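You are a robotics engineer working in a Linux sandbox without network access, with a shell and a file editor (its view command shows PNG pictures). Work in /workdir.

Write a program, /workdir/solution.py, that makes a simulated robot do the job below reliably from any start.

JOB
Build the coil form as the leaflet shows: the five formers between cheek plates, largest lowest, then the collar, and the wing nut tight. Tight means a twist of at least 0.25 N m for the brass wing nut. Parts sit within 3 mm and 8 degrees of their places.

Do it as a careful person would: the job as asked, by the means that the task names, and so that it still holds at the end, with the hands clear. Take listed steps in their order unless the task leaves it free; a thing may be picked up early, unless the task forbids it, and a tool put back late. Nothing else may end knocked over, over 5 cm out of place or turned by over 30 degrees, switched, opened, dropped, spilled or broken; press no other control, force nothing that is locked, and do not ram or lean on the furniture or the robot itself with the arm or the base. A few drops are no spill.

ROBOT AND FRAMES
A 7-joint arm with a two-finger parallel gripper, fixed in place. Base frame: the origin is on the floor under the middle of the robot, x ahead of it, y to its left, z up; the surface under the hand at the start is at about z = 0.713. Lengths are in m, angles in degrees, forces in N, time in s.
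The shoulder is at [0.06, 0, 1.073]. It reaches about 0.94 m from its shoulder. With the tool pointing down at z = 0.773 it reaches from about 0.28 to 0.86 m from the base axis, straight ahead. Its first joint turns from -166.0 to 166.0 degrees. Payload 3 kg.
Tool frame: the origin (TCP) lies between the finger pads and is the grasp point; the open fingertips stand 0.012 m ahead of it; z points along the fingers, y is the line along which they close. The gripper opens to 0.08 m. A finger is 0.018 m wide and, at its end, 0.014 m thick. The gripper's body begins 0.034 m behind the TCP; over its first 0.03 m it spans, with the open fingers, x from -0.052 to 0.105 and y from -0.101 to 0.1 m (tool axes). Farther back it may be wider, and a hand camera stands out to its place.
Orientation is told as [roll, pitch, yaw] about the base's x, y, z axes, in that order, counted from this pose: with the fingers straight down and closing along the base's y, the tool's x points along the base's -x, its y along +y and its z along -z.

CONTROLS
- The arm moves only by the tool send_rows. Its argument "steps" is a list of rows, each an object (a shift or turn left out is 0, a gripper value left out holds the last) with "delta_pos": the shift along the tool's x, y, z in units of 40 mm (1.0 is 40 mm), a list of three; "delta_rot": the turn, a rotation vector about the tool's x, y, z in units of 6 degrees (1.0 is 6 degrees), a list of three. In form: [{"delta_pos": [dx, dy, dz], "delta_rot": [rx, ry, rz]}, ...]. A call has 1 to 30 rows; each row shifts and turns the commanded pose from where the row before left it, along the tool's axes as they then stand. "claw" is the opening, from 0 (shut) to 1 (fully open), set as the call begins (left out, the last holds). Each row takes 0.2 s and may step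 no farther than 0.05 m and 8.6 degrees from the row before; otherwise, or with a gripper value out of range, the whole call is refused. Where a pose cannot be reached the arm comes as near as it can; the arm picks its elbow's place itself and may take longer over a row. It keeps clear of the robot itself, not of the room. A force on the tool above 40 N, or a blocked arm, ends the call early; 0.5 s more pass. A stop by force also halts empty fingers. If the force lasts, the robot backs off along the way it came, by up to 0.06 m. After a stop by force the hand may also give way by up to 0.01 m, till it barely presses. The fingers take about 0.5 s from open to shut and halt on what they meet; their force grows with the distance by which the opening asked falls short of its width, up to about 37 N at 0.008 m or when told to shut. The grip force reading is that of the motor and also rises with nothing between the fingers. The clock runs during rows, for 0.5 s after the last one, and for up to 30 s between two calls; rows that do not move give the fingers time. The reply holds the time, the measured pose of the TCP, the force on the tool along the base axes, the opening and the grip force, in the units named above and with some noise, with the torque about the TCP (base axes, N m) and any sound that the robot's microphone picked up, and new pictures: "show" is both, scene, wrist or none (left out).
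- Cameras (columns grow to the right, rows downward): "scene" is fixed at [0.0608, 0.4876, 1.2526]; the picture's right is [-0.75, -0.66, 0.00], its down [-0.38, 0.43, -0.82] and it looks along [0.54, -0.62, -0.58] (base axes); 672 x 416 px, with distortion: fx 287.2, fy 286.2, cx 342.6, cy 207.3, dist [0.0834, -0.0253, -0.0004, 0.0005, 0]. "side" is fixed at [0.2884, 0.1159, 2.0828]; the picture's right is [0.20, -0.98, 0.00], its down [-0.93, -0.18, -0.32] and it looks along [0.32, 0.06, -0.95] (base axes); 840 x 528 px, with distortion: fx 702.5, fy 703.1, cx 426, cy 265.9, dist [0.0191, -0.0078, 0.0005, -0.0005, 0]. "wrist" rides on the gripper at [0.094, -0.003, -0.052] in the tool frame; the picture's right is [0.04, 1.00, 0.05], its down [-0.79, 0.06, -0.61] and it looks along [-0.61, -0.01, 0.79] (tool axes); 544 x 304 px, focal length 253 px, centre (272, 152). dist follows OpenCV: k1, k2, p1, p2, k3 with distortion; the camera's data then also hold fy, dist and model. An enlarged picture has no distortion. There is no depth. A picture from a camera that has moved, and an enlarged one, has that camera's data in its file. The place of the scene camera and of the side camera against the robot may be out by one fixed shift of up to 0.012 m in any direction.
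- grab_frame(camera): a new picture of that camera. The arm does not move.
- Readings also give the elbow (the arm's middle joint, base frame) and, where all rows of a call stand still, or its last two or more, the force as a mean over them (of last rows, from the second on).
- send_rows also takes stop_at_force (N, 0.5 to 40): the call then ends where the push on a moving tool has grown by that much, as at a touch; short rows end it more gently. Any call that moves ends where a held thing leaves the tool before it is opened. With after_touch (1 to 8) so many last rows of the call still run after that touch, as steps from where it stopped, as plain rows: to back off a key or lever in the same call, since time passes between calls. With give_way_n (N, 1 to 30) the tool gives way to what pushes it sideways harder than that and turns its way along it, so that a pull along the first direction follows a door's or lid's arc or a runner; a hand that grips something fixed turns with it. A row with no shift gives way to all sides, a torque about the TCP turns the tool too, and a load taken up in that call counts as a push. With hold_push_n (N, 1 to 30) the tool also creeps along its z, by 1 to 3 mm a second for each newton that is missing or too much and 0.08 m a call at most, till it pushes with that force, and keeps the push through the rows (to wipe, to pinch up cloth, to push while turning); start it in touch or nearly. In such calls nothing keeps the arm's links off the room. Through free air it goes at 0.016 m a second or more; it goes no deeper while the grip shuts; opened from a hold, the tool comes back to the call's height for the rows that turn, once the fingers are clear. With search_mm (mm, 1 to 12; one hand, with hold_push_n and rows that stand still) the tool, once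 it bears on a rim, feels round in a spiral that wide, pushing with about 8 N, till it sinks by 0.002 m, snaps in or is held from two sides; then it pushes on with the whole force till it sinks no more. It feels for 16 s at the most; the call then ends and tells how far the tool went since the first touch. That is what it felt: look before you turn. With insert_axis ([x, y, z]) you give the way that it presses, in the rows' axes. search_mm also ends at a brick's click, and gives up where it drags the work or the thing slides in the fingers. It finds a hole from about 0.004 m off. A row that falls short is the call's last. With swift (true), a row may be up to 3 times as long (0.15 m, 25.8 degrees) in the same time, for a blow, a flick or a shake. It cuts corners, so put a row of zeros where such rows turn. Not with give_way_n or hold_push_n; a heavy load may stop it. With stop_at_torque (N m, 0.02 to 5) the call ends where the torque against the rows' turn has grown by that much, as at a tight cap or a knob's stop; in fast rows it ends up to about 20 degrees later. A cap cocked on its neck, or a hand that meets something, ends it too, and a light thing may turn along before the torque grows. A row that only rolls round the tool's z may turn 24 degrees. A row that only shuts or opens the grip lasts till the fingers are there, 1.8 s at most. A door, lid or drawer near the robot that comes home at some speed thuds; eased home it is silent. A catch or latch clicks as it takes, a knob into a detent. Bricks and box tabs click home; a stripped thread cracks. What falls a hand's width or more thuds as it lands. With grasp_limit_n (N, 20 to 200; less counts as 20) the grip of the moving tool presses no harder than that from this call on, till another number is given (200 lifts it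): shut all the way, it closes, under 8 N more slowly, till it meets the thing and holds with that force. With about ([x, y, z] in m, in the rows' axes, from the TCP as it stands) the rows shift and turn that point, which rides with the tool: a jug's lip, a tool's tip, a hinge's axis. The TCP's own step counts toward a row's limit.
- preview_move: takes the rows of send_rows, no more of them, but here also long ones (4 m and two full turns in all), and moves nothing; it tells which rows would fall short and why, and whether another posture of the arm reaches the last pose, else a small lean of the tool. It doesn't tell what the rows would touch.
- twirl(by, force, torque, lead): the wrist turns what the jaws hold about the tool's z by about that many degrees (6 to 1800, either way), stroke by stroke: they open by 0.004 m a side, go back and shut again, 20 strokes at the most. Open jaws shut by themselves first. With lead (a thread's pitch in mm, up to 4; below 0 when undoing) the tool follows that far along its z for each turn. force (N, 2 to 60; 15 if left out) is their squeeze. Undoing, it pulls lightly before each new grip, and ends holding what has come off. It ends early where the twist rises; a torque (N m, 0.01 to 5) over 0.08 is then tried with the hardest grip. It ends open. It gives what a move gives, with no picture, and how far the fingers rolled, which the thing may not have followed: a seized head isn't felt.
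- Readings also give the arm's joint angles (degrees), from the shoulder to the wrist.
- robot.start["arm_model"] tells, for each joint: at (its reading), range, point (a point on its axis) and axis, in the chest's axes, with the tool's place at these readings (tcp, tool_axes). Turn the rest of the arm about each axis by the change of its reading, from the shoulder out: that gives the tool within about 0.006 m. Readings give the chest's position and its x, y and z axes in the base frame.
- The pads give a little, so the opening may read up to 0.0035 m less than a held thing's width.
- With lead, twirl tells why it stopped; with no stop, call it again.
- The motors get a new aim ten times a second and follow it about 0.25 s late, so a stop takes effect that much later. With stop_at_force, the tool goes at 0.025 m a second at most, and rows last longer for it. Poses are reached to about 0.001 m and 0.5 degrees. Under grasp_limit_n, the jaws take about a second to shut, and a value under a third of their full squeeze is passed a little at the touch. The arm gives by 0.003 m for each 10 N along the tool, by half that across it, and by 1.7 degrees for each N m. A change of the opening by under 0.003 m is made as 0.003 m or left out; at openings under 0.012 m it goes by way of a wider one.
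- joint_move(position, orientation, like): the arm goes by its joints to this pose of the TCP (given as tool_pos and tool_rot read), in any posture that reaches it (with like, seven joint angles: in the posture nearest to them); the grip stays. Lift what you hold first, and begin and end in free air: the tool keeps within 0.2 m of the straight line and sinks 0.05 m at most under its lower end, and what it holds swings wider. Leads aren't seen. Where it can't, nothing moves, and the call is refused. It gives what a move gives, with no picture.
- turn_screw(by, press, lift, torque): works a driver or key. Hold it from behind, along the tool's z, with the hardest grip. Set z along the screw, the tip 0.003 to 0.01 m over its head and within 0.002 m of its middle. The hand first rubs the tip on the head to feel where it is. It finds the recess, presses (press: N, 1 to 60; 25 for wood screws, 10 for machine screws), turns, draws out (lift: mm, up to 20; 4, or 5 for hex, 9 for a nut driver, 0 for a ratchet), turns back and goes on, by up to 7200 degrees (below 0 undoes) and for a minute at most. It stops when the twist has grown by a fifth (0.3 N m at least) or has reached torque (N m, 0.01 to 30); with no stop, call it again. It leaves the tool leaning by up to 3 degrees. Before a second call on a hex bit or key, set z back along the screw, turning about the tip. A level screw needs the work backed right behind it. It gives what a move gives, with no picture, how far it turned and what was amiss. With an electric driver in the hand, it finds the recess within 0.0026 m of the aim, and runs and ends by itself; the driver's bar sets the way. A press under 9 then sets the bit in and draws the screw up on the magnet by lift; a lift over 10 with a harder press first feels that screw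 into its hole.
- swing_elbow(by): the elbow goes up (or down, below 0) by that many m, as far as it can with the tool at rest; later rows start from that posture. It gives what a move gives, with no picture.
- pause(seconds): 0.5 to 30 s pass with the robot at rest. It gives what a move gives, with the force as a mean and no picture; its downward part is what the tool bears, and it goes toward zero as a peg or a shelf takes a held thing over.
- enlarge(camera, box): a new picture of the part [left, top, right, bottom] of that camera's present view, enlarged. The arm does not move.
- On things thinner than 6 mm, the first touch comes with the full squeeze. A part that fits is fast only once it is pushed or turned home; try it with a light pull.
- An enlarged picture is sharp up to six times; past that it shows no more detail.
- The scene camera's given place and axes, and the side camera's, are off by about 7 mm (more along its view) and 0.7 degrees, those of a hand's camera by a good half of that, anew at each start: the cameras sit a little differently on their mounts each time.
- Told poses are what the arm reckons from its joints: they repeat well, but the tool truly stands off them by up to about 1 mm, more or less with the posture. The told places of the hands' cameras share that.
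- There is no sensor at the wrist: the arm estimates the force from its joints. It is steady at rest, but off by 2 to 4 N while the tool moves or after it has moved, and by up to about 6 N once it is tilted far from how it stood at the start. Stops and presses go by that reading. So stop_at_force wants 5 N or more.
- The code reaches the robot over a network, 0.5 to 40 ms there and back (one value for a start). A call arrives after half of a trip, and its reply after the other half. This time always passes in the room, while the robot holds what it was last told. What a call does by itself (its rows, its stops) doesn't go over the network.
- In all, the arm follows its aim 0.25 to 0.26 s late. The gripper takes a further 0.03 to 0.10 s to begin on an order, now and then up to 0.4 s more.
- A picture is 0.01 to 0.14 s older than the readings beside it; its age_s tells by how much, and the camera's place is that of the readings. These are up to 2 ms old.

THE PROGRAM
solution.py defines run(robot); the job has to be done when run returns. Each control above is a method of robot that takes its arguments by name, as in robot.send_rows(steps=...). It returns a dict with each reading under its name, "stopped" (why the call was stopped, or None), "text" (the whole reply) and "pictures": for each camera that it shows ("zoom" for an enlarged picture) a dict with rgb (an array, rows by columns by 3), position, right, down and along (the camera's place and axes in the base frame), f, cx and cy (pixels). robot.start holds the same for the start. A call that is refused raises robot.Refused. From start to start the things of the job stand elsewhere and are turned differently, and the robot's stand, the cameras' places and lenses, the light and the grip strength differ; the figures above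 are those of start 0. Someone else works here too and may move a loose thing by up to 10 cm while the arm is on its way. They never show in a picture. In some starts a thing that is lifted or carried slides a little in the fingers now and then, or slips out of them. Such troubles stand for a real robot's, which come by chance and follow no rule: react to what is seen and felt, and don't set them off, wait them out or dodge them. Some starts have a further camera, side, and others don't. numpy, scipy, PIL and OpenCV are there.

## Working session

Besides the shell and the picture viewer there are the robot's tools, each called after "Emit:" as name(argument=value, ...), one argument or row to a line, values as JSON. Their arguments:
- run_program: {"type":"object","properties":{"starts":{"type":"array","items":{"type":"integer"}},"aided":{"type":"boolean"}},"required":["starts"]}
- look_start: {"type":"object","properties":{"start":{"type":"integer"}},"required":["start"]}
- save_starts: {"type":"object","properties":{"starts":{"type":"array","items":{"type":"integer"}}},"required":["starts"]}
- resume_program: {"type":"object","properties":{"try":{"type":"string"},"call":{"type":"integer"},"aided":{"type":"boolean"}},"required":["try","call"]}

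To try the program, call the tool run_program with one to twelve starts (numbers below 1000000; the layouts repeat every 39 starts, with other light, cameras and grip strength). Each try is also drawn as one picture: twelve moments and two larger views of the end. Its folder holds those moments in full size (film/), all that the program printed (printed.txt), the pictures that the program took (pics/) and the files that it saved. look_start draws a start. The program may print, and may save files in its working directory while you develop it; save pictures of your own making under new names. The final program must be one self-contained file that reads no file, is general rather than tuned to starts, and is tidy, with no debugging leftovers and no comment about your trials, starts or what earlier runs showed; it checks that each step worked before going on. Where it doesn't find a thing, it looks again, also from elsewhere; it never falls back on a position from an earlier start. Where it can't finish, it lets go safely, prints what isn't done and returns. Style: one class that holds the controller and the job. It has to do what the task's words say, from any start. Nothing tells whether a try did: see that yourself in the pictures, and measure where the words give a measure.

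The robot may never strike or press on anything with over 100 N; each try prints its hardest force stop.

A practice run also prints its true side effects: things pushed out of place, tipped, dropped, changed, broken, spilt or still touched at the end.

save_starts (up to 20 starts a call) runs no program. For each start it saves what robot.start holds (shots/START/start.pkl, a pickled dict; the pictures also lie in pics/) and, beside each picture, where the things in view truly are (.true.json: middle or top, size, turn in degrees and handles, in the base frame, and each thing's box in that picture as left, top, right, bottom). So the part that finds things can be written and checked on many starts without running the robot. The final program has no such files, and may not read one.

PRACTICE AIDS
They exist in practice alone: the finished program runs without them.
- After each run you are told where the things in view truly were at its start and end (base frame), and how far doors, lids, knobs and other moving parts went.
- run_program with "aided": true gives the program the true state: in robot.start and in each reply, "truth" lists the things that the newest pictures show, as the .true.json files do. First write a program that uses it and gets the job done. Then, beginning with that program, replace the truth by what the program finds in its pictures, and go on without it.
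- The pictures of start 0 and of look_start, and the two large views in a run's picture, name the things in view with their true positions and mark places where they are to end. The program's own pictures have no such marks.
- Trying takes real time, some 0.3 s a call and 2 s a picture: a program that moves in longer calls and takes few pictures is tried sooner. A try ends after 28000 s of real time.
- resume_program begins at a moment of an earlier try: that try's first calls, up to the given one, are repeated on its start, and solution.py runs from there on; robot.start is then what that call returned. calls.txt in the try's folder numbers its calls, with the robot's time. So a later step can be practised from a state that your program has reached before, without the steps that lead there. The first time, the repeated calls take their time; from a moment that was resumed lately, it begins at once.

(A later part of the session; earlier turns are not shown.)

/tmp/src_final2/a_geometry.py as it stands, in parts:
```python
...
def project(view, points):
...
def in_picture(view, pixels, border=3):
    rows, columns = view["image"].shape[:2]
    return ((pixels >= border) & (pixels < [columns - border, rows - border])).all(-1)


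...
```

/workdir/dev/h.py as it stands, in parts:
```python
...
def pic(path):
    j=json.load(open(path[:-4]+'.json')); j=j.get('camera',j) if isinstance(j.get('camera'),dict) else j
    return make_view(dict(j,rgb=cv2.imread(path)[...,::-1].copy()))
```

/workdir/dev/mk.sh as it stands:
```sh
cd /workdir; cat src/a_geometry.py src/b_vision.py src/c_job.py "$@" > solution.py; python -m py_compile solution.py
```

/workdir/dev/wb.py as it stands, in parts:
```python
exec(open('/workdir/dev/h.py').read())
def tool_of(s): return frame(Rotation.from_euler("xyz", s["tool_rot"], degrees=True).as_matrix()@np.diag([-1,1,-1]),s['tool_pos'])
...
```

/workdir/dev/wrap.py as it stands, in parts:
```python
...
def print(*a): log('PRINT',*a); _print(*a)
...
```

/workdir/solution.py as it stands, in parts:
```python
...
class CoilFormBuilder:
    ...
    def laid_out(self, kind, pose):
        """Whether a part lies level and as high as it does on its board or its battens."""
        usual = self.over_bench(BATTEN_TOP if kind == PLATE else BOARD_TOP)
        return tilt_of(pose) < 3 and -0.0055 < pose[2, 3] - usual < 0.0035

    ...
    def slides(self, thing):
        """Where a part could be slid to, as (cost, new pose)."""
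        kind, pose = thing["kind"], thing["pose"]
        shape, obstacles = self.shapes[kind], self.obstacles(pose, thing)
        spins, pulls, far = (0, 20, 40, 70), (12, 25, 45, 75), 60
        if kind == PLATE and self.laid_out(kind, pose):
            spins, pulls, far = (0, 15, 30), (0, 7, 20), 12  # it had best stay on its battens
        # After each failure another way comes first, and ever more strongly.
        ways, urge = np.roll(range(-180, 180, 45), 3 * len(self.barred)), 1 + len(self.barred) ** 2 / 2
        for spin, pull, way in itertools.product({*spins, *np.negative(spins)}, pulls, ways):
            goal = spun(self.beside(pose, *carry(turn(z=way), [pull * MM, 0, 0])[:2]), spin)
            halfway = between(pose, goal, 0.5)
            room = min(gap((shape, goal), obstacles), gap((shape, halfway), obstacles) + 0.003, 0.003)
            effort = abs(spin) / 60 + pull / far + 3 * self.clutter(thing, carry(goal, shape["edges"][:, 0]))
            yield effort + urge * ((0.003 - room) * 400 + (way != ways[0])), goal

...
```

Emit:
run_program(
  starts=[117178,97533],
  aided=true,
)

```text
start 117178: the program ran to its end; ended at 1201 s after 814 calls; force stops 0; side effects: none; picture: runs/076_start117178/film.png
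truly, at the start (base frame, m): former arbor middle [0.36, 0.512, 0.781], turned 78.0 degrees; brown cheek plate middle [0.018, 0.759, 0.725], turned 80.0 degrees; red coil former middle [0.648, 0.394, 0.72], turned -63.0 degrees; brown cheek plate middle [0.06, 0.677, 0.725], turned -74.0 degrees; yellow coil former middle [0.54, 0.381, 0.72], turned -62.0 degrees; brown cheek plate middle [0.091, 0.596, 0.725], turned -54.0 degrees; green coil former middle [0.526, 0.481, 0.72], turned 1.0 degrees; brown cheek plate middle [0.156, 0.826, 0.725], turned 107.0 degrees; blue coil former middle [0.564, 0.281, 0.72], turned 71.0 degrees; brown cheek plate middle [0.192, 0.732, 0.725], turned 117.0 degrees; white coil former middle [0.485, 0.406, 0.72], turned -58.0 degrees; brown cheek plate middle [0.221, 0.656, 0.725], turned -65.0 degrees; clamp collar middle [0.421, 0.33, 0.719], turned 148.0 degrees; brass wing nut middle [0.523, 0.248, 0.724], turned 96.0 degrees; cheek board middle [0.123, 0.709, 0.713], turned -66.0 degrees
truly, at the end (base frame, m): former arbor middle [0.36, 0.512, 0.781], turned 78.0 degrees; brown cheek plate middle [0.36, 0.512, 0.757], turned 78.0 degrees; red coil former middle [0.36, 0.512, 0.747], turned -102.0 degrees; brown cheek plate middle [0.36, 0.513, 0.738], turned 78.0 degrees; yellow coil former middle [0.36, 0.512, 0.767], turned -102.0 degrees; brown cheek plate middle [0.36, 0.513, 0.777], turned -102.0 degrees; green coil former middle [0.36, 0.512, 0.786], turned 78.0 degrees; brown cheek plate middle [0.36, 0.512, 0.835], turned -104.0 degrees; blue coil former middle [0.36, 0.512, 0.806], turned 79.0 degrees; brown cheek plate middle [0.361, 0.512, 0.816], turned -103.0 degrees; white coil former middle [0.36,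 0.513, 0.825], turned -103.0 degrees; brown cheek plate middle [0.361, 0.512, 0.796], turned 77.0 degrees; clamp collar middle [0.361, 0.512, 0.843], turned 133.0 degrees; brass wing nut middle [0.36, 0.512, 0.86], turned -125.0 degrees; former board middle [0.55, 0.363, 0.709], turned -41.0 degrees; cheek board middle [0.123, 0.708, 0.713], turned -66.0 degrees
Trying again: the red former is not seen where it was.
Trying again: the green former is not seen where it was.
Trying again: the green former is not seen where it was.
Trying again: the cheek plate is not seen where it was.
Trying again: the collar is not seen where it was.
Trying again: the wing nut is not seen where it was.
Trying again: the wing nut is not seen where it was.
Trying again: the wing nut is not seen where it was.
The coil form is built and the wing nut is tight.

start 97533: the program ran to its end; ended at 1272 s after 852 calls; force stops 0; side effects: none; picture: runs/076_start97533/film.png
truly, at the start (base frame, m): former arbor middle [0.507, 0.407, 0.796], turned -92.0 degrees; brown cheek plate middle [0.408, 0.733, 0.738], turned -101.0 degrees; red coil former middle [0.512, 0.137, 0.735], turned -49.0 degrees; brown cheek plate middle [0.384, 0.646, 0.738], turned 104.0 degrees; yellow coil former middle [0.611, 0.061, 0.735], turned 15.0 degrees; brown cheek plate middle [0.375, 0.552, 0.738], turned 87.0 degrees; green coil former middle [0.605, 0.24, 0.735], turned 114.0 degrees; brown cheek plate middle [0.534, 0.706, 0.738], turned -104.0 degrees; blue coil former middle [0.509, 0.026, 0.735], turned 128.0 degrees; brown cheek plate middle [0.517, 0.624, 0.738], turned -94.0 degrees; white coil former middle [0.458, 0.217, 0.735], turned -85.0 degrees; brown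 cheek plate middle [0.5, 0.529, 0.738], turned -111.0 degrees; clamp collar middle [0.393, 0.173, 0.733], turned 1.0 degrees; brass wing nut middle [0.411, 0.087, 0.739], turned -107.0 degrees; former board middle [0.53, 0.13, 0.723], turned -80.0 degrees
truly, at the end (base frame, m): former arbor middle [0.507, 0.407, 0.796], turned -92.0 degrees; brown cheek plate middle [0.507, 0.407, 0.83], turned 87.0 degrees; red coil former middle [0.507, 0.408, 0.762], turned -92.0 degrees; brown cheek plate middle [0.507, 0.408, 0.752], turned -92.0 degrees; yellow coil former middle [0.507, 0.407, 0.782], turned 88.0 degrees; brown cheek plate middle [0.508, 0.408, 0.791], turned -92.0 degrees; green coil former middle [0.507, 0.407, 0.801], turned 87.0 degrees; brown cheek plate middle [0.507, 0.407, 0.85], turned 87.0 degrees; blue coil former middle [0.507, 0.408, 0.821], turned 88.0 degrees; brown cheek plate middle [0.507, 0.407, 0.811], turned 88.0 degrees; white coil former middle [0.507, 0.407, 0.84], turned -93.0 degrees; brown cheek plate middle [0.507, 0.407, 0.772], turned 88.0 degrees; clamp collar middle [0.508, 0.407, 0.858], turned 27.0 degrees; brass wing nut middle [0.507, 0.407, 0.875], turned 75.0 degrees; cheek board middle [0.478, 0.632, 0.727], turned -102.0 degrees; former board middle [0.53, 0.13, 0.723], turned -80.0 degrees
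Trying again: the red former is not seen where it was.
Trying again: the green former is not seen where it was.
Trying again: the cheek plate is not seen where it was.
Trying again: the collar is not seen where it was.
Trying again: the wing nut is not seen where it was.
Trying again: the wing nut is not seen where it was.
Trying again: the wing nut is not seen where it was.
The coil form is built and the wing nut is tight.
```

```bash
cd /workdir; grep -n -A9 " drag " runs/076_start97533/log.txt | grep -v TRUTH | cut -c1-250; grep TRUTH runs/076_start97533/log.txt | grep -o "^[0-9]* \|('cheek', [0-9]*, [0-9]*, 727[^)]*)" | tr '\n' ' '; echo; grep " drag " runs/072_start97533/log.txt | cut -c1-200
```

```text
195:397 510  drag 0.70 [408.6 733.4 736. ] y168.7 t0.0 to [408.6 733.4 736. ] y-176.3 t0.0 tool [-2.4 -3.6 19.5] y56.3 t160.0 0.07 0.4s
196-399 522   call send_rows {'stop_at_force': 12} [411.5 736.  799.6] F [-0.3, 0.6, 0.7] Tz -0.11 w 0.07 q7 -138.8 
197-400 522   fit 89 unmoved cheek 0.83 d [0.1 0.  0. ] [ 0. -0. -0.] share 1.00
198-401 525   call send_rows {'stop_at_force': 12} [412.2 735.7 773.2] F [-0.5, -0.6, 1.7] Tz -0.02 w 0.07 q7 -138.6 
199-404 529   call send_rows {'stop_at_force': 7.0} [412.3 735.9 755.8] F [-1.3, -0.5, 1.3] Tz 0.01 w 0.07 q7 -138.7 stopped in row 8: the force on the tool changed by as much as was asked; the commanded pose now lies on the row's line, as far along 
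200-405 532   call send_rows {'stop_at_force': 25} [410.7 737.9 753.6] F [-0.9, -1.1, 0.2] Tz 0.0 w 0.07 q7 -156.0 
201-410 540   fit 90 sift cheek 0.92 d [ 1.1  1.1 -2.7] [ -2.1 -14.9  -8. ] share 1.00
202-410 540  survey [533.6 705.3] missing {}
203-411 540   fit 91 confirm cheek 0.91 d [10.   0.6 -0. ] [-0.   0.  -0.1] share 1.00
204-413 542   fit 92 confirm cheek 0.85 d [-0.5  0.2 -0. ] [0. 0. 0.] share 1.00
--
206:413 542  drag 5.75 [543.1 706.2 737.5] y165.7 t0.1 to [543.1 706.2 737.5] y-164.3 t0.1 tool [-1.3 -1.2 20.1] y44.3 t149.9 0.057123085921693274 1.5s
207-415 555   call send_rows {'stop_at_force': 12} [543.9 707.3 802.5] F [0.0, -1.6, 1.5] Tz 0.02 w 0.0571 q7 -127.2 
208-416 555   fit 93 unmoved cheek 0.84 d [ 0.7  0.3 -1.2] [ 0. -0. -0.] share 1.00
209-417 558   call send_rows {'stop_at_force': 12} [544.9 707.9 774.1] F [0.1, 0.3, 2.3] Tz 0.04 w 0.0571 q7 -127.8 
210-420 562   call send_rows {'stop_at_force': 7.0} [545.5 708.5 756.5] F [-1.0, -0.6, 3.3] Tz 0.13 w 0.0571 q7 -129.6 stopped in row 8: the force on the tool changed by as much as was asked; the commanded pose now lies on the row's line, as far alon
211-421 566   call send_rows {'stop_at_force': 25} [543.9 707.3 756.3] F [-2.4, -1.2, 3.5] Tz -0.05 w 0.0571 q7 -168.2 
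212-426 574   fit 94 sift cheek 0.85 d [ 0.7  0.3 -0. ] [-0.   0.  -1.1] share 1.00
213-426 574  survey [395.2 752.9] missing {}
214-427 574   fit 95 confirm cheek 0.92 d [-0.   0.1  0. ] [0. 0. 0.] share 1.00
215-429 577   fit 96 confirm cheek 0.90 d [-0.3 -0.1  0. ] [-0. -0. -0.] share 1.00
--
217:429 577  drag 3.76 [394.9 752.9 734.9] y-3.3 t15.0 to [417.7 742.7 734.9] y16.7 t15.0 tool [ 3.8 -1.  19.8] y-162.8 t152.7 0.02019911215939582 0.9s
218-431 589   call send_rows {'stop_at_force': 12} [394.6 753.3 800. ] F [0.6, -0.2, 2.1] Tz 0.19 w 0.0197 q7 -85.1 
219-432 589   fit 97 unmoved cheek 0.89 d [ 0.3  0.4 -0. ] [-0.   0.   0.1] share 1.00
220-433 592   call send_rows {'stop_at_force': 12} [395.9 752.6 772.4] F [0.5, -0.5, 2.2] Tz 0.13 w 0.0197 q7 -83.9 
221-438 598   call send_rows {'stop_at_force': 7.0} [394.6 753.7 756.3] F [0.3, 0.4, 3.5] Tz 0.04 w 0.0197 q7 -84.4 stopped in row 8: the force on the tool changed by as much as was asked; the commanded pose now lies on the row's line, as far along a
222-439 601   call send_rows {'stop_at_force': 25} [414.6 742.  756.2] F [-2.8, 0.9, 5.3] Tz -0.1 w 0.0197 q7 -94.1 
223-444 609   fit 98 sift cheek 0.91 d [-0.1  0.9 -0. ] [-0.  -0.  -3.1] share 1.00
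224-444 609  survey [542.9 706.8] missing {}
225-445 609   fit 99 confirm cheek 0.91 d [ 0.2 -0.4 -0. ] [-0.   0.   0.1] share 1.00
226-447 611   fit 100 confirm cheek 0.85 d [-0.   1.2  0. ] [ 0. -0.  0.] share 1.00
227:447 611  drag 3.40 [543.1 707.5 737.5] y13.9 t0.0 to [543.1 707.5 737.5] y13.9 t0.0 tool [ 1.2  1.3 20.1] y-133.9 t150.0 0.05965937761601491 0.4s
228-450 627   call send_rows {'stop_at_force': 12} [544.1 708.9 802.6] F [-0.6, -1.4, 1.5] Tz 0.04 w 0.0598 q7 -177.6 
229-451 627   fit 101 unmoved cheek 0.83 d [ 0.3  0.4 -0. ] [0.  0.  0.1] share 1.00
230-452 630   call send_rows {'stop_at_force': 12} [544.5 708.6 776.1] F [-1.9, -1.7, 1.4] Tz 0.1 w 0.0598 q7 -177.9 
231-455 634   call send_rows {'stop_at_force': 7.0} [544.7 709.6 756.4] F [-0.8, -1.8, 2.6] Tz -0.02 w 0.0598 q7 -179.0 stopped in row 9: the force on the tool changed by as much as was asked; the commanded pose now lies on the row's line, as far alo
232-456 635   call send_rows {'stop_at_force': 25} [543.9 709.4 756.4] F [-1.7, -2.8, 6.9] Tz -0.08 w 0.0598 q7 -178.1 
233-461 643   fit 102 sift cheek 0.85 d [ 0.6  0.6 -0. ] [-0.   0.  -1.7] share 1.00
234-461 643  survey [413.8 740.6] missing {}
235-462 643   fit 103 confirm cheek 0.92 d [-0.3  0.3 -0. ] [-0.   0.   0.1] share 1.00
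236-464 646   fit 104 confirm cheek 0.90 d [-0.4  0.2 -0. ] [-0.   0.  -0.1] share 1.00
--
361:686 962  drag 1.90 [411.2  87.3 727.4] y72.9 t0.0 to [387.   81.3 727.4] y72.9 t0.0 tool [ 0.  -0.8 37.8] y-87.9 t140.0 0.004 1.2s
362-688 971   call send_rows {'stop_at_force': 12} [412.1  87.5 811.8] F [-1.8, -1.2, -0.5] Tz 0.21 w 0.0031 q7 5.4 
363-689 971   fit 147 unmoved wing 0.80 d [-0.1  0.3  0. ] [-0.  -0.   0.1] share 1.00
364-690 974   call send_rows {'stop_at_force': 12} [412.   88.2 784.5] F [-2.5, -1.5, 0.1] Tz 0.08 w 0.0031 q7 3.7 
365-692 977   call send_rows {'stop_at_force': 7.0} [412.2  87.8 765.2] F [-2.9, -0.9, 0.5] Tz -0.01 w 0.0031 q7 2.9 stopped in row 8: the force on the tool changed by as much as was asked; the commanded pose now lies on the row's line, as far along 
366-693 980   call send_rows {'stop_at_force': 25} [389.4  81.  765.1] F [1.7, -0.9, 5.4] Tz -0.01 w 0.0031 q7 1.6 
367-705 984   nutc 16 9.4s ['[388.5  80.8 727.4] y73.5 t0.0', '[390.4  81.6 730.4] y-97.0 t180.0', '[386.6  79.9 748.3] y-105.6 t150.0', '[405.9  66.9 732.6] y138.2 t102.1']
368-706 984   fit 148 sift wing 0.81 d [-0.1 -0.1  0. ] [-0. -0.  0.] share 1.00
369-706 984  survey [411.1  87.6] missing {}
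370-708 995  survey [388.4  80.7] missing {}
152  295  535  ('cheek', 478, 632, 727, -102.0, 0) 580  624  646  668  
366 475  drag 0.68 [409.  733.3 736.7] y168.8 t0.0 to [409.  733.3 736.7] y-176.2 t0.0 tool [-2.4 -3.6 19.5] y56.2 t160.0 0.07 0.4s
384 509  drag 5.58 [533.5 705.5 737.8] y165.8 t0.0 to [533.5 705.5 737.8] y-164.2 t0.0 tool [-1.3 -1.2 20.1] y44.2 t150.0 0.05683630295350462 1.4s
```

```bash
cd /workdir && cat > /tmp/e.py <<'E'
import sys; sys.path.insert(0,'/workdir/dev'); from ed import *
rep('c','''        if kind == PLATE and self.laid_out(kind, pose):
''','''        if kind == PLATE and self.laid_out(kind, pose) and len(self.barred) < 5:
''')
E
python /tmp/e.py; awk 'length>110{print FILENAME": "FNR}' src/*.py; sh dev/mk.sh; rm -rf /tmp/src_final3; cp -r src /tmp/src_final3; wc -l solution.py; tail -8 solution.py; md5sum solution.py
```

```text
1589 solution.py


def run(robot):
    builder = CoilFormBuilder(robot)
    try:
        builder.build()
    except builder.troubles as trouble:
        print(f"The hand did not get well clear: {trouble}.")
40e5e026d172b58ba60220bb60676092  solution.py
```

Emit:
run_program(
  starts=[187888,660199,914248,634772,348676,409041,653301,820902,375861,201565,686946,827115],
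)

```text
start 187888: the program ran to its end; ended at 991 s after 682 calls; force stops 0; side effects: none; picture: runs/077_start187888/film.png
truly, at the start (base frame, m): former arbor middle [0.698, 0.264, 0.779], turned 161.0 degrees; brown cheek plate middle [0.375, 0.448, 0.725], turned -28.0 degrees; red coil former middle [0.924, 0.031, 0.72], turned -84.0 degrees; brown cheek plate middle [0.452, 0.393, 0.725], turned -21.0 degrees; yellow coil former middle [0.79, 0.051, 0.72], turned 117.0 degrees; brown cheek plate middle [0.527, 0.342, 0.725], turned -21.0 degrees; green coil former middle [0.829, 0.145, 0.72], turned -142.0 degrees; brown cheek plate middle [0.442, 0.56, 0.725], turned -25.0 degrees; blue coil former middle [0.827, -0.001, 0.72], turned 127.0 degrees; brown cheek plate middle [0.517, 0.508, 0.725], turned -23.0 degrees; white coil former middle [0.715, 0.102, 0.72], turned -134.0 degrees; brown cheek plate middle [0.599, 0.451, 0.725], turned -45.0 degrees; clamp collar middle [0.693, 0.009, 0.719], turned -78.0 degrees; brass wing nut middle [0.728, -0.066, 0.722], turned -143.0 degrees
truly, at the end (base frame, m): former arbor middle [0.698, 0.264, 0.779], turned 161.0 degrees; brown cheek plate middle [0.699, 0.264, 0.775], turned -19.0 degrees; red coil former middle [0.698, 0.265, 0.746], turned -19.0 degrees; brown cheek plate middle [0.699, 0.264, 0.756], turned -19.0 degrees; yellow coil former middle [0.699, 0.264, 0.765], turned 160.0 degrees; brown cheek plate middle [0.699, 0.264, 0.737], turned -19.0 degrees; green coil former middle [0.699, 0.264, 0.784], turned 161.0 degrees; brown cheek plate middle [0.699, 0.264, 0.794], turned -19.0 degrees; blue coil former middle [0.698, 0.264, 0.803], turned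 161.0 degrees; brown cheek plate middle [0.699, 0.264, 0.813], turned -19.0 degrees; white coil former middle [0.699, 0.264, 0.823], turned -20.0 degrees; brown cheek plate middle [0.698, 0.264, 0.832], turned -21.0 degrees; clamp collar middle [0.698, 0.264, 0.84], turned 24.0 degrees; brass wing nut middle [0.698, 0.264, 0.857], turned 139.0 degrees; former board middle [0.804, 0.048, 0.708], turned -51.0 degrees; coil form leaflet middle [0.948, 0.365, 0.834], turned -54.0 degrees
Trying again: the cheek plate slipped.
The coil form is built and the wing nut is tight.

start 660199: the program ran to its end; ended at 958 s after 661 calls; force stops 0; side effects: none; picture: runs/077_start660199/film.png
truly, at the start (base frame, m): former arbor middle [0.323, 0.533, 0.794], turned -13.0 degrees; brown cheek plate middle [0.001, 0.64, 0.74], turned 141.0 degrees; red coil former middle [0.615, 0.417, 0.736], turned -113.0 degrees; brown cheek plate middle [0.069, 0.592, 0.74], turned 130.0 degrees; yellow coil former middle [0.506, 0.34, 0.736], turned 73.0 degrees; brown cheek plate middle [0.139, 0.537, 0.74], turned 151.0 degrees; green coil former middle [0.484, 0.465, 0.736], turned 172.0 degrees; brown cheek plate middle [0.078, 0.745, 0.74], turned -62.0 degrees; blue coil former middle [0.566, 0.295, 0.736], turned -13.0 degrees; brown cheek plate middle [0.145, 0.698, 0.74], turned 125.0 degrees; white coil former middle [0.443, 0.389, 0.736], turned -164.0 degrees; brown cheek plate middle [0.216, 0.642, 0.74], turned 135.0 degrees; clamp collar middle [0.416, 0.314, 0.735], turned -128.0 degrees; brass wing nut middle [0.493, 0.264, 0.74], turned -50.0 degrees; former board middle [0.519, 0.369, 0.724], turned -30.0 degrees
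truly, at the end (base frame, m): former arbor middle [0.323, 0.533, 0.794], turned -13.0 degrees; brown cheek plate middle [0.323, 0.532, 0.752], turned 167.0 degrees; red coil former middle [0.323, 0.533, 0.762], turned -13.0 degrees; brown cheek plate middle [0.324, 0.532, 0.771], turned 167.0 degrees; yellow coil former middle [0.323, 0.533, 0.781], turned 167.0 degrees; brown cheek plate middle [0.323, 0.533, 0.79], turned 167.0 degrees; green coil former middle [0.323, 0.533, 0.799], turned 166.0 degrees; brown cheek plate middle [0.323, 0.532, 0.809], turned 166.0 degrees; brown cheek plate middle [0.323, 0.532, 0.828], turned -14.0 degrees; white coil former middle [0.323, 0.532, 0.837], turned 167.0 degrees; brown cheek plate middle [0.323, 0.532, 0.846], turned -14.0 degrees; clamp collar middle [0.324, 0.532, 0.854], turned -82.0 degrees; brass wing nut middle [0.323, 0.533, 0.871], turned -103.0 degrees; former board middle [0.519, 0.369, 0.724], turned -30.0 degrees; cheek board middle [0.108, 0.646, 0.729], turned -37.0 degrees; coil form leaflet middle [0.599, 0.688, 0.849], turned -46.0 degrees
Trying again: the blue former is not seen where it was.
The coil form is built and the wing nut is tight.

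start 914248: the program ran to its end; ended at 945 s after 627 calls; force stops 0; side effects: none; picture: runs/077_start914248/film.png
truly, at the start (base frame, m): former arbor middle [0.396, 0.553, 0.793], turned -125.0 degrees; brown cheek plate middle [0.105, 0.743, 0.737], turned -41.0 degrees; red coil former middle [0.546, 0.35, 0.732], turned -45.0 degrees; brown cheek plate middle [0.162, 0.682, 0.737], turned -34.0 degrees; yellow coil former middle [0.641, 0.351, 0.732], turned -8.0 degrees; brown cheek plate middle [0.215, 0.611, 0.737], turned -34.0 degrees; green coil former middle [0.566, 0.437, 0.732], turned -65.0 degrees; brown cheek plate middle [0.2, 0.84, 0.737], turned 130.0 degrees; blue coil former middle [0.568, 0.265, 0.732], turned 152.0 degrees; brown cheek plate middle [0.262, 0.77, 0.737], turned -59.0 degrees; white coil former middle [0.473, 0.375, 0.732], turned -19.0 degrees; brown cheek plate middle [0.326, 0.711, 0.737], turned 132.0 degrees; clamp collar middle [0.409, 0.332, 0.73], turned 144.0 degrees; brass wing nut middle [0.492, 0.267, 0.736], turned -65.0 degrees; cheek board middle [0.212, 0.725, 0.725], turned -48.0 degrees
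truly, at the end (base frame, m): former arbor middle [0.396, 0.553, 0.793], turned -125.0 degrees; brown cheek plate middle [0.396, 0.553, 0.789], turned -126.0 degrees; red coil former middle [0.396, 0.553, 0.759], turned 54.0 degrees; brown cheek plate middle [0.396, 0.553, 0.808], turned 54.0 degrees; yellow coil former middle [0.396, 0.553, 0.779], turned -126.0 degrees; brown cheek plate middle [0.396, 0.553, 0.769], turned 54.0 degrees; green coil former middle [0.396, 0.553, 0.799], turned 54.0 degrees; brown cheek plate middle [0.396, 0.553, 0.848], turned 52.0 degrees; blue coil former middle [0.396, 0.553, 0.818], turned -127.0 degrees; brown cheek plate middle [0.395, 0.553, 0.749], turned -125.0 degrees; white coil former middle [0.396, 0.553, 0.838], turned 53.0 degrees; brown cheek plate middle [0.396, 0.553, 0.828], turned -126.0 degrees; clamp collar middle [0.396, 0.552, 0.856], turned -165.0 degrees; brass wing nut middle [0.396, 0.553, 0.873], turned 113.0 degrees; cheek board middle [0.212, 0.725, 0.725], turned -48.0 degrees; former board middle [0.553, 0.349, 0.72], turned -58.0 degrees
Trying again: the green former is not seen where it was.
The coil form is built and the wing nut is tight.

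start 634772: the program ran to its end; ended at 934 s after 646 calls; force stops 0; side effects: none; picture: runs/077_start634772/film.png
truly, at the start (base frame, m): former arbor middle [0.652, 0.041, 0.784], turned 56.0 degrees; brown cheek plate middle [0.534, 0.388, 0.731], turned -95.0 degrees; red coil former middle [0.756, -0.268, 0.725], turned -104.0 degrees; brown cheek plate middle [0.536, 0.298, 0.731], turned 100.0 degrees; yellow coil former middle [0.609, -0.246, 0.725], turned 123.0 degrees; brown cheek plate middle [0.537, 0.21, 0.731], turned 93.0 degrees; green coil former middle [0.681, -0.116, 0.725], turned -169.0 degrees; brown cheek plate middle [0.658, 0.398, 0.731], turned -87.0 degrees; blue coil former middle [0.65, -0.311, 0.725], turned -99.0 degrees; brown cheek plate middle [0.667, 0.306, 0.731], turned 95.0 degrees; white coil former middle [0.561, -0.181, 0.725], turned 125.0 degrees; brown cheek plate middle [0.669, 0.214, 0.731], turned 91.0 degrees; clamp collar middle [0.52, -0.253, 0.723], turned 107.0 degrees; brass wing nut middle [0.559, -0.291, 0.729], turned 113.0 degrees; cheek board middle [0.6, 0.303, 0.718], turned -88.0 degrees
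truly, at the end (base frame, m): former arbor middle [0.652, 0.041, 0.784], turned 56.0 degrees; brown cheek plate middle [0.653, 0.041, 0.742], turned -124.0 degrees; red coil former middle [0.652, 0.041, 0.751], turned 55.0 degrees; brown cheek plate middle [0.652, 0.041, 0.78], turned 56.0 degrees; yellow coil former middle [0.652, 0.04, 0.77], turned 55.0 degrees; brown cheek plate middle [0.653, 0.041, 0.761], turned 55.0 degrees; green coil former middle [0.652, 0.04, 0.79], turned -125.0 degrees; brown cheek plate middle [0.653, 0.041, 0.799], turned 54.0 degrees; blue coil former middle [0.653, 0.04, 0.809], turned -125.0 degrees; brown cheek plate middle [0.653, 0.041, 0.837], turned 54.0 degrees; white coil former middle [0.652, 0.04, 0.828], turned 54.0 degrees; brown cheek plate middle [0.653, 0.041, 0.818], turned 55.0 degrees; clamp collar middle [0.652, 0.041, 0.846], turned 130.0 degrees; brass wing nut middle [0.652, 0.041, 0.862], turned 26.0 degrees; cheek board middle [0.6, 0.303, 0.718], turned -88.0 degrees; former board middle [0.643, -0.231, 0.713], turned -64.0 degrees
Trying again: the yellow former is not seen where it was.
The coil form is built and the wing nut is tight.

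start 348676: the program ran to its end; ended at 1000 s after 645 calls; force stops 0; side effects: none; picture: runs/077_start348676/film.png
truly, at the start (base frame, m): former arbor middle [0.527, 0.56, 0.794], turned 143.0 degrees; brown cheek plate middle [0.181, 0.672, 0.739], turned 129.0 degrees; red coil former middle [0.781, 0.303, 0.734], turned -93.0 degrees; brown cheek plate middle [0.239, 0.609, 0.739], turned 136.0 degrees; yellow coil former middle [0.688, 0.345, 0.734], turned -112.0 degrees; brown cheek plate middle [0.304, 0.545, 0.739], turned -79.0 degrees; green coil former middle [0.773, 0.428, 0.734], turned 16.0 degrees; brown cheek plate middle [0.29, 0.775, 0.739], turned -51.0 degrees; blue coil former middle [0.674, 0.288, 0.734], turned 75.0 degrees; brown cheek plate middle [0.344, 0.71, 0.739], turned 133.0 degrees; white coil former middle [0.629, 0.394, 0.734], turned 94.0 degrees; brown cheek plate middle [0.409, 0.648, 0.739], turned -62.0 degrees; clamp collar middle [0.585, 0.35, 0.732], turned -168.0 degrees; brass wing nut middle [0.598, 0.278, 0.738], turned -94.0 degrees; cheek board middle [0.295, 0.66, 0.727], turned -45.0 degrees
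truly, at the end (base frame, m): former arbor middle [0.527, 0.56, 0.794], turned 143.0 degrees; brown cheek plate middle [0.528, 0.56, 0.751], turned 143.0 degrees; red coil former middle [0.527, 0.56, 0.761], turned -37.0 degrees; brown cheek plate middle [0.527, 0.559, 0.809], turned -38.0 degrees; yellow coil former middle [0.528, 0.56, 0.78], turned -38.0 degrees; brown cheek plate middle [0.528, 0.56, 0.771], turned 143.0 degrees; green coil former middle [0.527, 0.56, 0.799], turned -37.0 degrees; brown cheek plate middle [0.528, 0.56, 0.79], turned -37.0 degrees; blue coil former middle [0.528, 0.56, 0.819], turned 143.0 degrees; brown cheek plate middle [0.527, 0.56, 0.848], turned -38.0 degrees; white coil former middle [0.527, 0.56, 0.838], turned -38.0 degrees; brown cheek plate middle [0.528, 0.56, 0.828], turned 143.0 degrees; clamp collar middle [0.527, 0.56, 0.856], turned -57.0 degrees; brass wing nut middle [0.527, 0.56, 0.873], turned 170.0 degrees; coil form leaflet middle [0.773, 0.738, 0.843], turned -43.0 degrees; former board middle [0.707, 0.352, 0.722], turned -70.0 degrees
The coil form is built and the wing nut is tight.

start 409041: the program ran to its end; ended at 1006 s after 668 calls; force stops 0; side effects: none; picture: runs/077_start409041/film.png
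truly, at the start (base frame, m): former arbor middle [0.35, 0.504, 0.791], turned -75.0 degrees; brown cheek plate middle [0.074, 0.747, 0.738], turned -67.0 degrees; red coil former middle [0.541, 0.326, 0.735], turned -22.0 degrees; brown cheek plate middle [0.124, 0.672, 0.738], turned 134.0 degrees; yellow coil former middle [0.656, 0.305, 0.735], turned -144.0 degrees; brown cheek plate middle [0.168, 0.598, 0.738], turned -30.0 degrees; green coil former middle [0.542, 0.419, 0.735], turned -75.0 degrees; brown cheek plate middle [0.2, 0.814, 0.738], turned -83.0 degrees; blue coil former middle [0.59, 0.251, 0.735], turned -148.0 degrees; brown cheek plate middle [0.245, 0.741, 0.738], turned -72.0 degrees; white coil former middle [0.478, 0.349, 0.735], turned 35.0 degrees; brown cheek plate middle [0.29, 0.672, 0.738], turned 97.0 degrees; clamp collar middle [0.464, 0.258, 0.733], turned 137.0 degrees; brass wing nut middle [0.478, 0.224, 0.737], turned -8.0 degrees; former board middle [0.564, 0.325, 0.724], turned -40.0 degrees
truly, at the end (base frame, m): former arbor middle [0.35, 0.504, 0.791], turned -75.0 degrees; brown cheek plate middle [0.35, 0.504, 0.751], turned 105.0 degrees; red coil former middle [0.35, 0.504, 0.76], turned -75.0 degrees; brown cheek plate middle [0.349, 0.504, 0.769], turned -76.0 degrees; yellow coil former middle [0.35, 0.504, 0.778], turned -75.0 degrees; brown cheek plate middle [0.35, 0.504, 0.787], turned -75.0 degrees; green coil former middle [0.35, 0.504, 0.796], turned -73.0 degrees; brown cheek plate middle [0.349, 0.504, 0.842], turned 103.0 degrees; blue coil former middle [0.35, 0.504, 0.815], turned -76.0 degrees; brown cheek plate middle [0.35, 0.504, 0.824], turned 104.0 degrees; white coil former middle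 [0.35, 0.504, 0.833], turned 104.0 degrees; brown cheek plate middle [0.35, 0.504, 0.805], turned -76.0 degrees; clamp collar middle [0.35, 0.504, 0.85], turned 120.0 degrees; brass wing nut middle [0.35, 0.504, 0.866], turned 89.0 degrees; former board middle [0.564, 0.325, 0.724], turned -40.0 degrees; cheek board middle [0.18, 0.707, 0.728], turned -58.0 degrees
The coil form is built and the wing nut is tight.

start 653301: the program ran to its end; ended at 982 s after 650 calls; force stops 0; side effects: none; picture: runs/077_start653301/film.png
truly, at the start (base frame, m): former arbor middle [0.552, 0.551, 0.788], turned -147.0 degrees; brown cheek plate middle [0.172, 0.678, 0.738], turned 138.0 degrees; red coil former middle [0.786, 0.39, 0.733], turned -178.0 degrees; brown cheek plate middle [0.252, 0.629, 0.738], turned 149.0 degrees; yellow coil former middle [0.652, 0.354, 0.733], turned 77.0 degrees; brown cheek plate middle [0.336, 0.581, 0.738], turned 149.0 degrees; green coil former middle [0.681, 0.479, 0.733], turned -17.0 degrees; brown cheek plate middle [0.238, 0.785, 0.738], turned -45.0 degrees; blue coil former middle [0.692, 0.296, 0.733], turned 115.0 degrees; brown cheek plate middle [0.323, 0.736, 0.738], turned 161.0 degrees; white coil former middle [0.617, 0.407, 0.733], turned 130.0 degrees; brown cheek plate middle [0.404, 0.689, 0.738], turned -44.0 degrees; clamp collar middle [0.55, 0.376, 0.732], turned -144.0 degrees; brass wing nut middle [0.631, 0.273, 0.735], turned -151.0 degrees; cheek board middle [0.287, 0.68, 0.726], turned -31.0 degrees
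truly, at the end (base frame, m): former arbor middle [0.552, 0.551, 0.788], turned -147.0 degrees; brown cheek plate middle [0.552, 0.552, 0.802], turned -147.0 degrees; red coil former middle [0.552, 0.551, 0.757], turned -147.0 degrees; brown cheek plate middle [0.552, 0.551, 0.766], turned 33.0 degrees; yellow coil former middle [0.552, 0.552, 0.775], turned -147.0 degrees; brown cheek plate middle [0.552, 0.551, 0.784], turned 33.0 degrees; green coil former middle [0.552, 0.551, 0.793], turned 33.0 degrees; brown cheek plate middle [0.552, 0.551, 0.748], turned 33.0 degrees; blue coil former middle [0.552, 0.551, 0.811], turned -147.0 degrees; brown cheek plate middle [0.552, 0.551, 0.838], turned 33.0 degrees; white coil former middle [0.552, 0.552, 0.829], turned 34.0 degrees; brown cheek plate middle [0.552, 0.552, 0.82], turned -147.0 degrees; clamp collar middle [0.553, 0.551, 0.846], turned -20.0 degrees; brass wing nut middle [0.552, 0.551, 0.861], turned 160.0 degrees; former board middle [0.681, 0.38, 0.722], turned -56.0 degrees; coil form leaflet middle [0.748, 0.753, 0.843], turned -41.0 degrees
The coil form is built and the wing nut is tight.

start 820902: the program ran to its end; ended at 916 s after 613 calls; force stops 0; side effects: none; picture: runs/077_start820902/film.png
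truly, at the start (base frame, m): former arbor middle [0.431, 0.591, 0.787], turned -57.0 degrees; brown cheek plate middle [0.078, 0.768, 0.737], turned 121.0 degrees; red coil former middle [0.7, 0.439, 0.731], turned 134.0 degrees; brown cheek plate middle [0.123, 0.699, 0.737], turned -49.0 degrees; yellow coil former middle [0.57, 0.386, 0.731], turned 11.0 degrees; brown cheek plate middle [0.169, 0.631, 0.737], turned 119.0 degrees; green coil former middle [0.571, 0.517, 0.731], turned 86.0 degrees; brown cheek plate middle [0.185, 0.836, 0.737], turned -59.0 degrees; blue coil former middle [0.646, 0.339, 0.731], turned 11.0 degrees; brown cheek plate middle [0.23, 0.768, 0.737], turned -51.0 degrees; white coil former middle [0.496, 0.437, 0.731], turned -173.0 degrees; brown cheek plate middle [0.282, 0.704, 0.737], turned 110.0 degrees; clamp collar middle [0.481, 0.318, 0.73], turned -31.0 degrees; brass wing nut middle [0.548, 0.271, 0.735], turned -42.0 degrees
truly, at the end (base frame, m): former arbor middle [0.431, 0.591, 0.787], turned -57.0 degrees; brown cheek plate middle [0.431, 0.59, 0.747], turned -57.0 degrees; red coil former middle [0.431, 0.591, 0.756], turned 123.0 degrees; brown cheek plate middle [0.431, 0.591, 0.765], turned -58.0 degrees; yellow coil former middle [0.431, 0.591, 0.774], turned 123.0 degrees; brown cheek plate middle [0.431, 0.591, 0.783], turned 123.0 degrees; green coil former middle [0.431, 0.591, 0.792], turned -57.0 degrees; brown cheek plate middle [0.431, 0.59, 0.838], turned -58.0 degrees; blue coil former middle [0.431, 0.591, 0.811], turned 123.0 degrees; brown cheek plate middle [0.431, 0.591, 0.82], turned 123.0 degrees; white coil former middle [0.431, 0.59, 0.829], turned 122.0 degrees; brown cheek plate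 middle [0.431, 0.59, 0.802], turned -57.0 degrees; clamp collar middle [0.431, 0.59, 0.846], turned 61.0 degrees; brass wing nut middle [0.431, 0.591, 0.862], turned 149.0 degrees; former board middle [0.583, 0.415, 0.72], turned -29.0 degrees; coil form leaflet middle [0.639, 0.822, 0.84], turned -39.0 degrees
The coil form is built and the wing nut is tight.

start 375861: the program ran to its end; ended at 901 s after 631 calls; force stops 0; side effects: none; picture: runs/077_start375861/film.png
truly, at the start (base frame, m): former arbor middle [0.627, 0.019, 0.777], turned -79.0 degrees; brown cheek plate middle [0.451, 0.408, 0.725], turned -78.0 degrees; red coil former middle [0.733, -0.24, 0.72], turned -62.0 degrees; brown cheek plate middle [0.452, 0.329, 0.725], turned 93.0 degrees; yellow coil former middle [0.618, -0.204, 0.72], turned 105.0 degrees; brown cheek plate middle [0.447, 0.242, 0.725], turned -80.0 degrees; green coil former middle [0.705, -0.146, 0.72], turned 91.0 degrees; brown cheek plate middle [0.576, 0.409, 0.725], turned -78.0 degrees; blue coil former middle [0.588, -0.277, 0.72], turned 10.0 degrees; brown cheek plate middle [0.582, 0.325, 0.725], turned 90.0 degrees; white coil former middle [0.584, -0.103, 0.72], turned 90.0 degrees; brown cheek plate middle [0.578, 0.246, 0.725], turned -82.0 degrees; clamp collar middle [0.5, -0.159, 0.719], turned -80.0 degrees; brass wing nut middle [0.511, -0.218, 0.724], turned -129.0 degrees; former board middle [0.63, -0.2, 0.709], turned -87.0 degrees
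truly, at the end (base frame, m): former arbor middle [0.627, 0.019, 0.777], turned -79.0 degrees; brown cheek plate middle [0.627, 0.019, 0.736], turned -79.0 degrees; red coil former middle [0.627, 0.019, 0.745], turned 101.0 degrees; brown cheek plate middle [0.627, 0.019, 0.773], turned 101.0 degrees; yellow coil former middle [0.627, 0.019, 0.764], turned 102.0 degrees; brown cheek plate middle [0.627, 0.019, 0.754], turned -79.0 degrees; green coil former middle [0.627, 0.019, 0.782], turned 101.0 degrees; brown cheek plate middle [0.628, 0.019, 0.791], turned -79.0 degrees; blue coil former middle [0.627, 0.019, 0.801], turned 101.0 degrees; brown cheek plate middle [0.627, 0.019, 0.828], turned 100.0 degrees; white coil former middle [0.627, 0.019, 0.819], turned 101.0 degrees; brown cheek plate middle [0.628, 0.019, 0.81], turned -79.0 degrees; clamp collar middle [0.627, 0.019, 0.836], turned -40.0 degrees; brass wing nut middle [0.627, 0.019, 0.852], turned 8.0 degrees; former board middle [0.63, -0.2, 0.709], turned -87.0 degrees; coil form leaflet middle [0.912, 0.028, 0.828], turned -84.0 degrees
Trying again: the red former did not go over the post.
The coil form is built and the wing nut is tight.

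start 201565: the program ran to its end; ended at 1023 s after 673 calls; force stops 0; side effects: none; picture: runs/077_start201565/film.png
truly, at the start (base frame, m): former arbor middle [0.507, 0.522, 0.779], turned -57.0 degrees; brown cheek plate middle [0.219, 0.736, 0.728], turned 107.0 degrees; red coil former middle [0.655, 0.33, 0.722], turned 44.0 degrees; brown cheek plate middle [0.259, 0.664, 0.728], turned -57.0 degrees; yellow coil former middle [0.771, 0.357, 0.722], turned 3.0 degrees; brown cheek plate middle [0.294, 0.591, 0.728], turned -68.0 degrees; green coil former middle [0.631, 0.444, 0.722], turned -127.0 degrees; brown cheek plate middle [0.322, 0.798, 0.728], turned 109.0 degrees; blue coil former middle [0.718, 0.25, 0.722], turned 150.0 degrees; brown cheek plate middle [0.361, 0.727, 0.728], turned 127.0 degrees; white coil former middle [0.56, 0.353, 0.722], turned 18.0 degrees; brown cheek plate middle [0.402, 0.651, 0.728], turned 127.0 degrees; clamp collar middle [0.539, 0.301, 0.721], turned 73.0 degrees; brass wing nut middle [0.631, 0.241, 0.724], turned 178.0 degrees; former board middle [0.665, 0.347, 0.711], turned -32.0 degrees
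truly, at the end (base frame, m): former arbor middle [0.507, 0.522, 0.779], turned -57.0 degrees; brown cheek plate middle [0.507, 0.522, 0.738], turned -57.0 degrees; red coil former middle [0.508, 0.522, 0.748], turned 123.0 degrees; brown cheek plate middle [0.507, 0.522, 0.775], turned -57.0 degrees; yellow coil former middle [0.508, 0.522, 0.766], turned 123.0 degrees; brown cheek plate middle [0.507, 0.522, 0.793], turned -57.0 degrees; green coil former middle [0.507, 0.522, 0.784], turned -57.0 degrees; brown cheek plate middle [0.508, 0.522, 0.829], turned 122.0 degrees; blue coil former middle [0.507, 0.522, 0.802], turned 122.0 degrees; brown cheek plate middle [0.507, 0.522, 0.757], turned -57.0 degrees; white coil former middle [0.507, 0.522, 0.82], turned 123.0 degrees; brown cheek plate middle [0.507, 0.522, 0.811], turned -57.0 degrees; clamp collar middle [0.508, 0.522, 0.837], turned 165.0 degrees; brass wing nut middle [0.507, 0.522, 0.853], turned -141.0 degrees; cheek board middle [0.31, 0.692, 0.716], turned -61.0 degrees; former board middle [0.665, 0.345, 0.711], turned -32.0 degrees
The coil form is built and the wing nut is tight.

start 686946: the program ran to its end; ended at 916 s after 626 calls; force stops 0; side effects: none; picture: runs/077_start686946/film.png
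truly, at the start (base frame, m): former arbor middle [0.701, 0.192, 0.785], turned -118.0 degrees; brown cheek plate middle [0.575, 0.512, 0.734], turned 96.0 degrees; red coil former middle [0.695, -0.09, 0.729], turned -95.0 degrees; brown cheek plate middle [0.618, 0.43, 0.734], turned -89.0 degrees; yellow coil former middle [0.8, -0.15, 0.729], turned -19.0 degrees; brown cheek plate middle [0.655, 0.358, 0.734], turned -75.0 degrees; green coil former middle [0.777, -0.026, 0.729], turned 25.0 degrees; brown cheek plate middle [0.706, 0.566, 0.734], turned -75.0 degrees; blue coil former middle [0.683, -0.153, 0.729], turned -36.0 degrees; brown cheek plate middle [0.741, 0.495, 0.734], turned -60.0 degrees; white coil former middle [0.685, -0.032, 0.729], turned 55.0 degrees; brown cheek plate middle [0.779, 0.414, 0.734], turned 118.0 degrees; clamp collar middle [0.578, -0.021, 0.728], turned 4.0 degrees; brass wing nut middle [0.578, -0.116, 0.733], turned 27.0 degrees; former board middle [0.708, -0.092, 0.718], turned -92.0 degrees
truly, at the end (base frame, m): former arbor middle [0.701, 0.192, 0.785], turned -118.0 degrees; brown cheek plate middle [0.701, 0.193, 0.763], turned -118.0 degrees; red coil former middle [0.701, 0.192, 0.754], turned -118.0 degrees; brown cheek plate middle [0.701, 0.193, 0.781], turned 62.0 degrees; yellow coil former middle [0.701, 0.193, 0.772], turned 62.0 degrees; brown cheek plate middle [0.701, 0.192, 0.8], turned -119.0 degrees; green coil former middle [0.701, 0.192, 0.791], turned -118.0 degrees; brown cheek plate middle [0.701, 0.192, 0.836], turned -119.0 degrees; blue coil former middle [0.701, 0.192, 0.809], turned 62.0 degrees; brown cheek plate middle [0.701, 0.192, 0.745], turned 62.0 degrees; white coil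 former middle [0.701, 0.192, 0.827], turned 61.0 degrees; brown cheek plate middle [0.701, 0.193, 0.818], turned -118.0 degrees; clamp collar middle [0.702, 0.193, 0.844], turned 66.0 degrees; brass wing nut middle [0.701, 0.192, 0.86], turned -25.0 degrees; former board middle [0.708, -0.092, 0.718], turned -92.0 degrees; cheek board middle [0.678, 0.463, 0.722], turned -65.0 degrees
The coil form is built and the wing nut is tight.

start 827115: the program ran to its end; ended at 963 s after 658 calls; force stops 0; side effects: none; picture: runs/077_start827115/film.png
truly, at the start (base frame, m): former arbor middle [0.564, 0.074, 0.788], turned 22.0 degrees; brown cheek plate middle [0.444, 0.389, 0.738], turned -98.0 degrees; red coil former middle [0.534, -0.211, 0.733], turned 103.0 degrees; brown cheek plate middle [0.442, 0.306, 0.738], turned -73.0 degrees; yellow coil former middle [0.639, -0.257, 0.733], turned 136.0 degrees; brown cheek plate middle [0.454, 0.214, 0.738], turned 102.0 degrees; green coil former middle [0.596, -0.082, 0.733], turned 101.0 degrees; brown cheek plate middle [0.582, 0.397, 0.738], turned 87.0 degrees; blue coil former middle [0.532, -0.273, 0.733], turned 81.0 degrees; brown cheek plate middle [0.587, 0.318, 0.738], turned 98.0 degrees; white coil former middle [0.489, -0.133, 0.733], turned -4.0 degrees; brown cheek plate middle [0.587, 0.228, 0.738], turned 87.0 degrees; clamp collar middle [0.411, -0.159, 0.732], turned -107.0 degrees; brass wing nut middle [0.432, -0.24, 0.737], turned -32.0 degrees; cheek board middle [0.517, 0.31, 0.726], turned -87.0 degrees
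truly, at the end (base frame, m): former arbor middle [0.564, 0.074, 0.788], turned 22.0 degrees; brown cheek plate middle [0.564, 0.074, 0.766], turned 23.0 degrees; red coil former middle [0.564, 0.074, 0.757], turned 22.0 degrees; brown cheek plate middle [0.564, 0.074, 0.783], turned -158.0 degrees; yellow coil former middle [0.564, 0.074, 0.775], turned -160.0 degrees; brown cheek plate middle [0.564, 0.074, 0.748], turned 22.0 degrees; green coil former middle [0.564, 0.074, 0.792], turned 22.0 degrees; brown cheek plate middle [0.564, 0.074, 0.801], turned -158.0 degrees; blue coil former middle [0.564, 0.074, 0.81], turned 22.0 degrees; brown cheek plate middle [0.564, 0.074, 0.819], turned 22.0 degrees; white coil former middle [0.564, 0.074, 0.828], turned 22.0 degrees; brown cheek plate middle [0.564, 0.074, 0.837], turned 22.0 degrees; clamp collar middle [0.564, 0.074, 0.844], turned 4.0 degrees; brass wing nut middle [0.564, 0.074, 0.86], turned 36.0 degrees; cheek board middle [0.517, 0.31, 0.726], turned -87.0 degrees; former board middle [0.544, -0.192, 0.722], turned -78.0 degrees
The coil form is built and the wing nut is tight.
```

```bash
cd /workdir && ls runs/077_start660199/film; python - <<'E'
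exec(open('/workdir/dev/h.py').read())
# close-ups whose centre ray passes by the stack, late in the try
out=[]
for f in sorted(glob.glob('runs/077_start660199/pics/*_zoom.png')):
    v=pic(f); u=project(v,np.array([.323,.533,.815]))
    if in_picture(v,u,60): out.append(f)
print(len(out),[os.path.basename(f)[:3] for f in out][-50:])
E
```

```text
00_0s.png
01_37s.png
02_73s.png
03_107s.png
04_169s.png
05_240s.png
06_298s.png
07_416s.png
08_576s.png
09_751s.png
10_836s.png
11_958s.png
102 ['238', '241', '242', '244', '248', '253', '272', '273', '276', '277', '279', '284', '288', '309', '312', '313', '315', '320', '324', '344', '345', '348', '349', '351', '357', '361', '394', '395', '397', '398', '404', '409', '425', '428', '431', '438', '442', '462', '466', '467', '473', '477', '497', '498', '500', '503', '508', '513', '530', '534']
```

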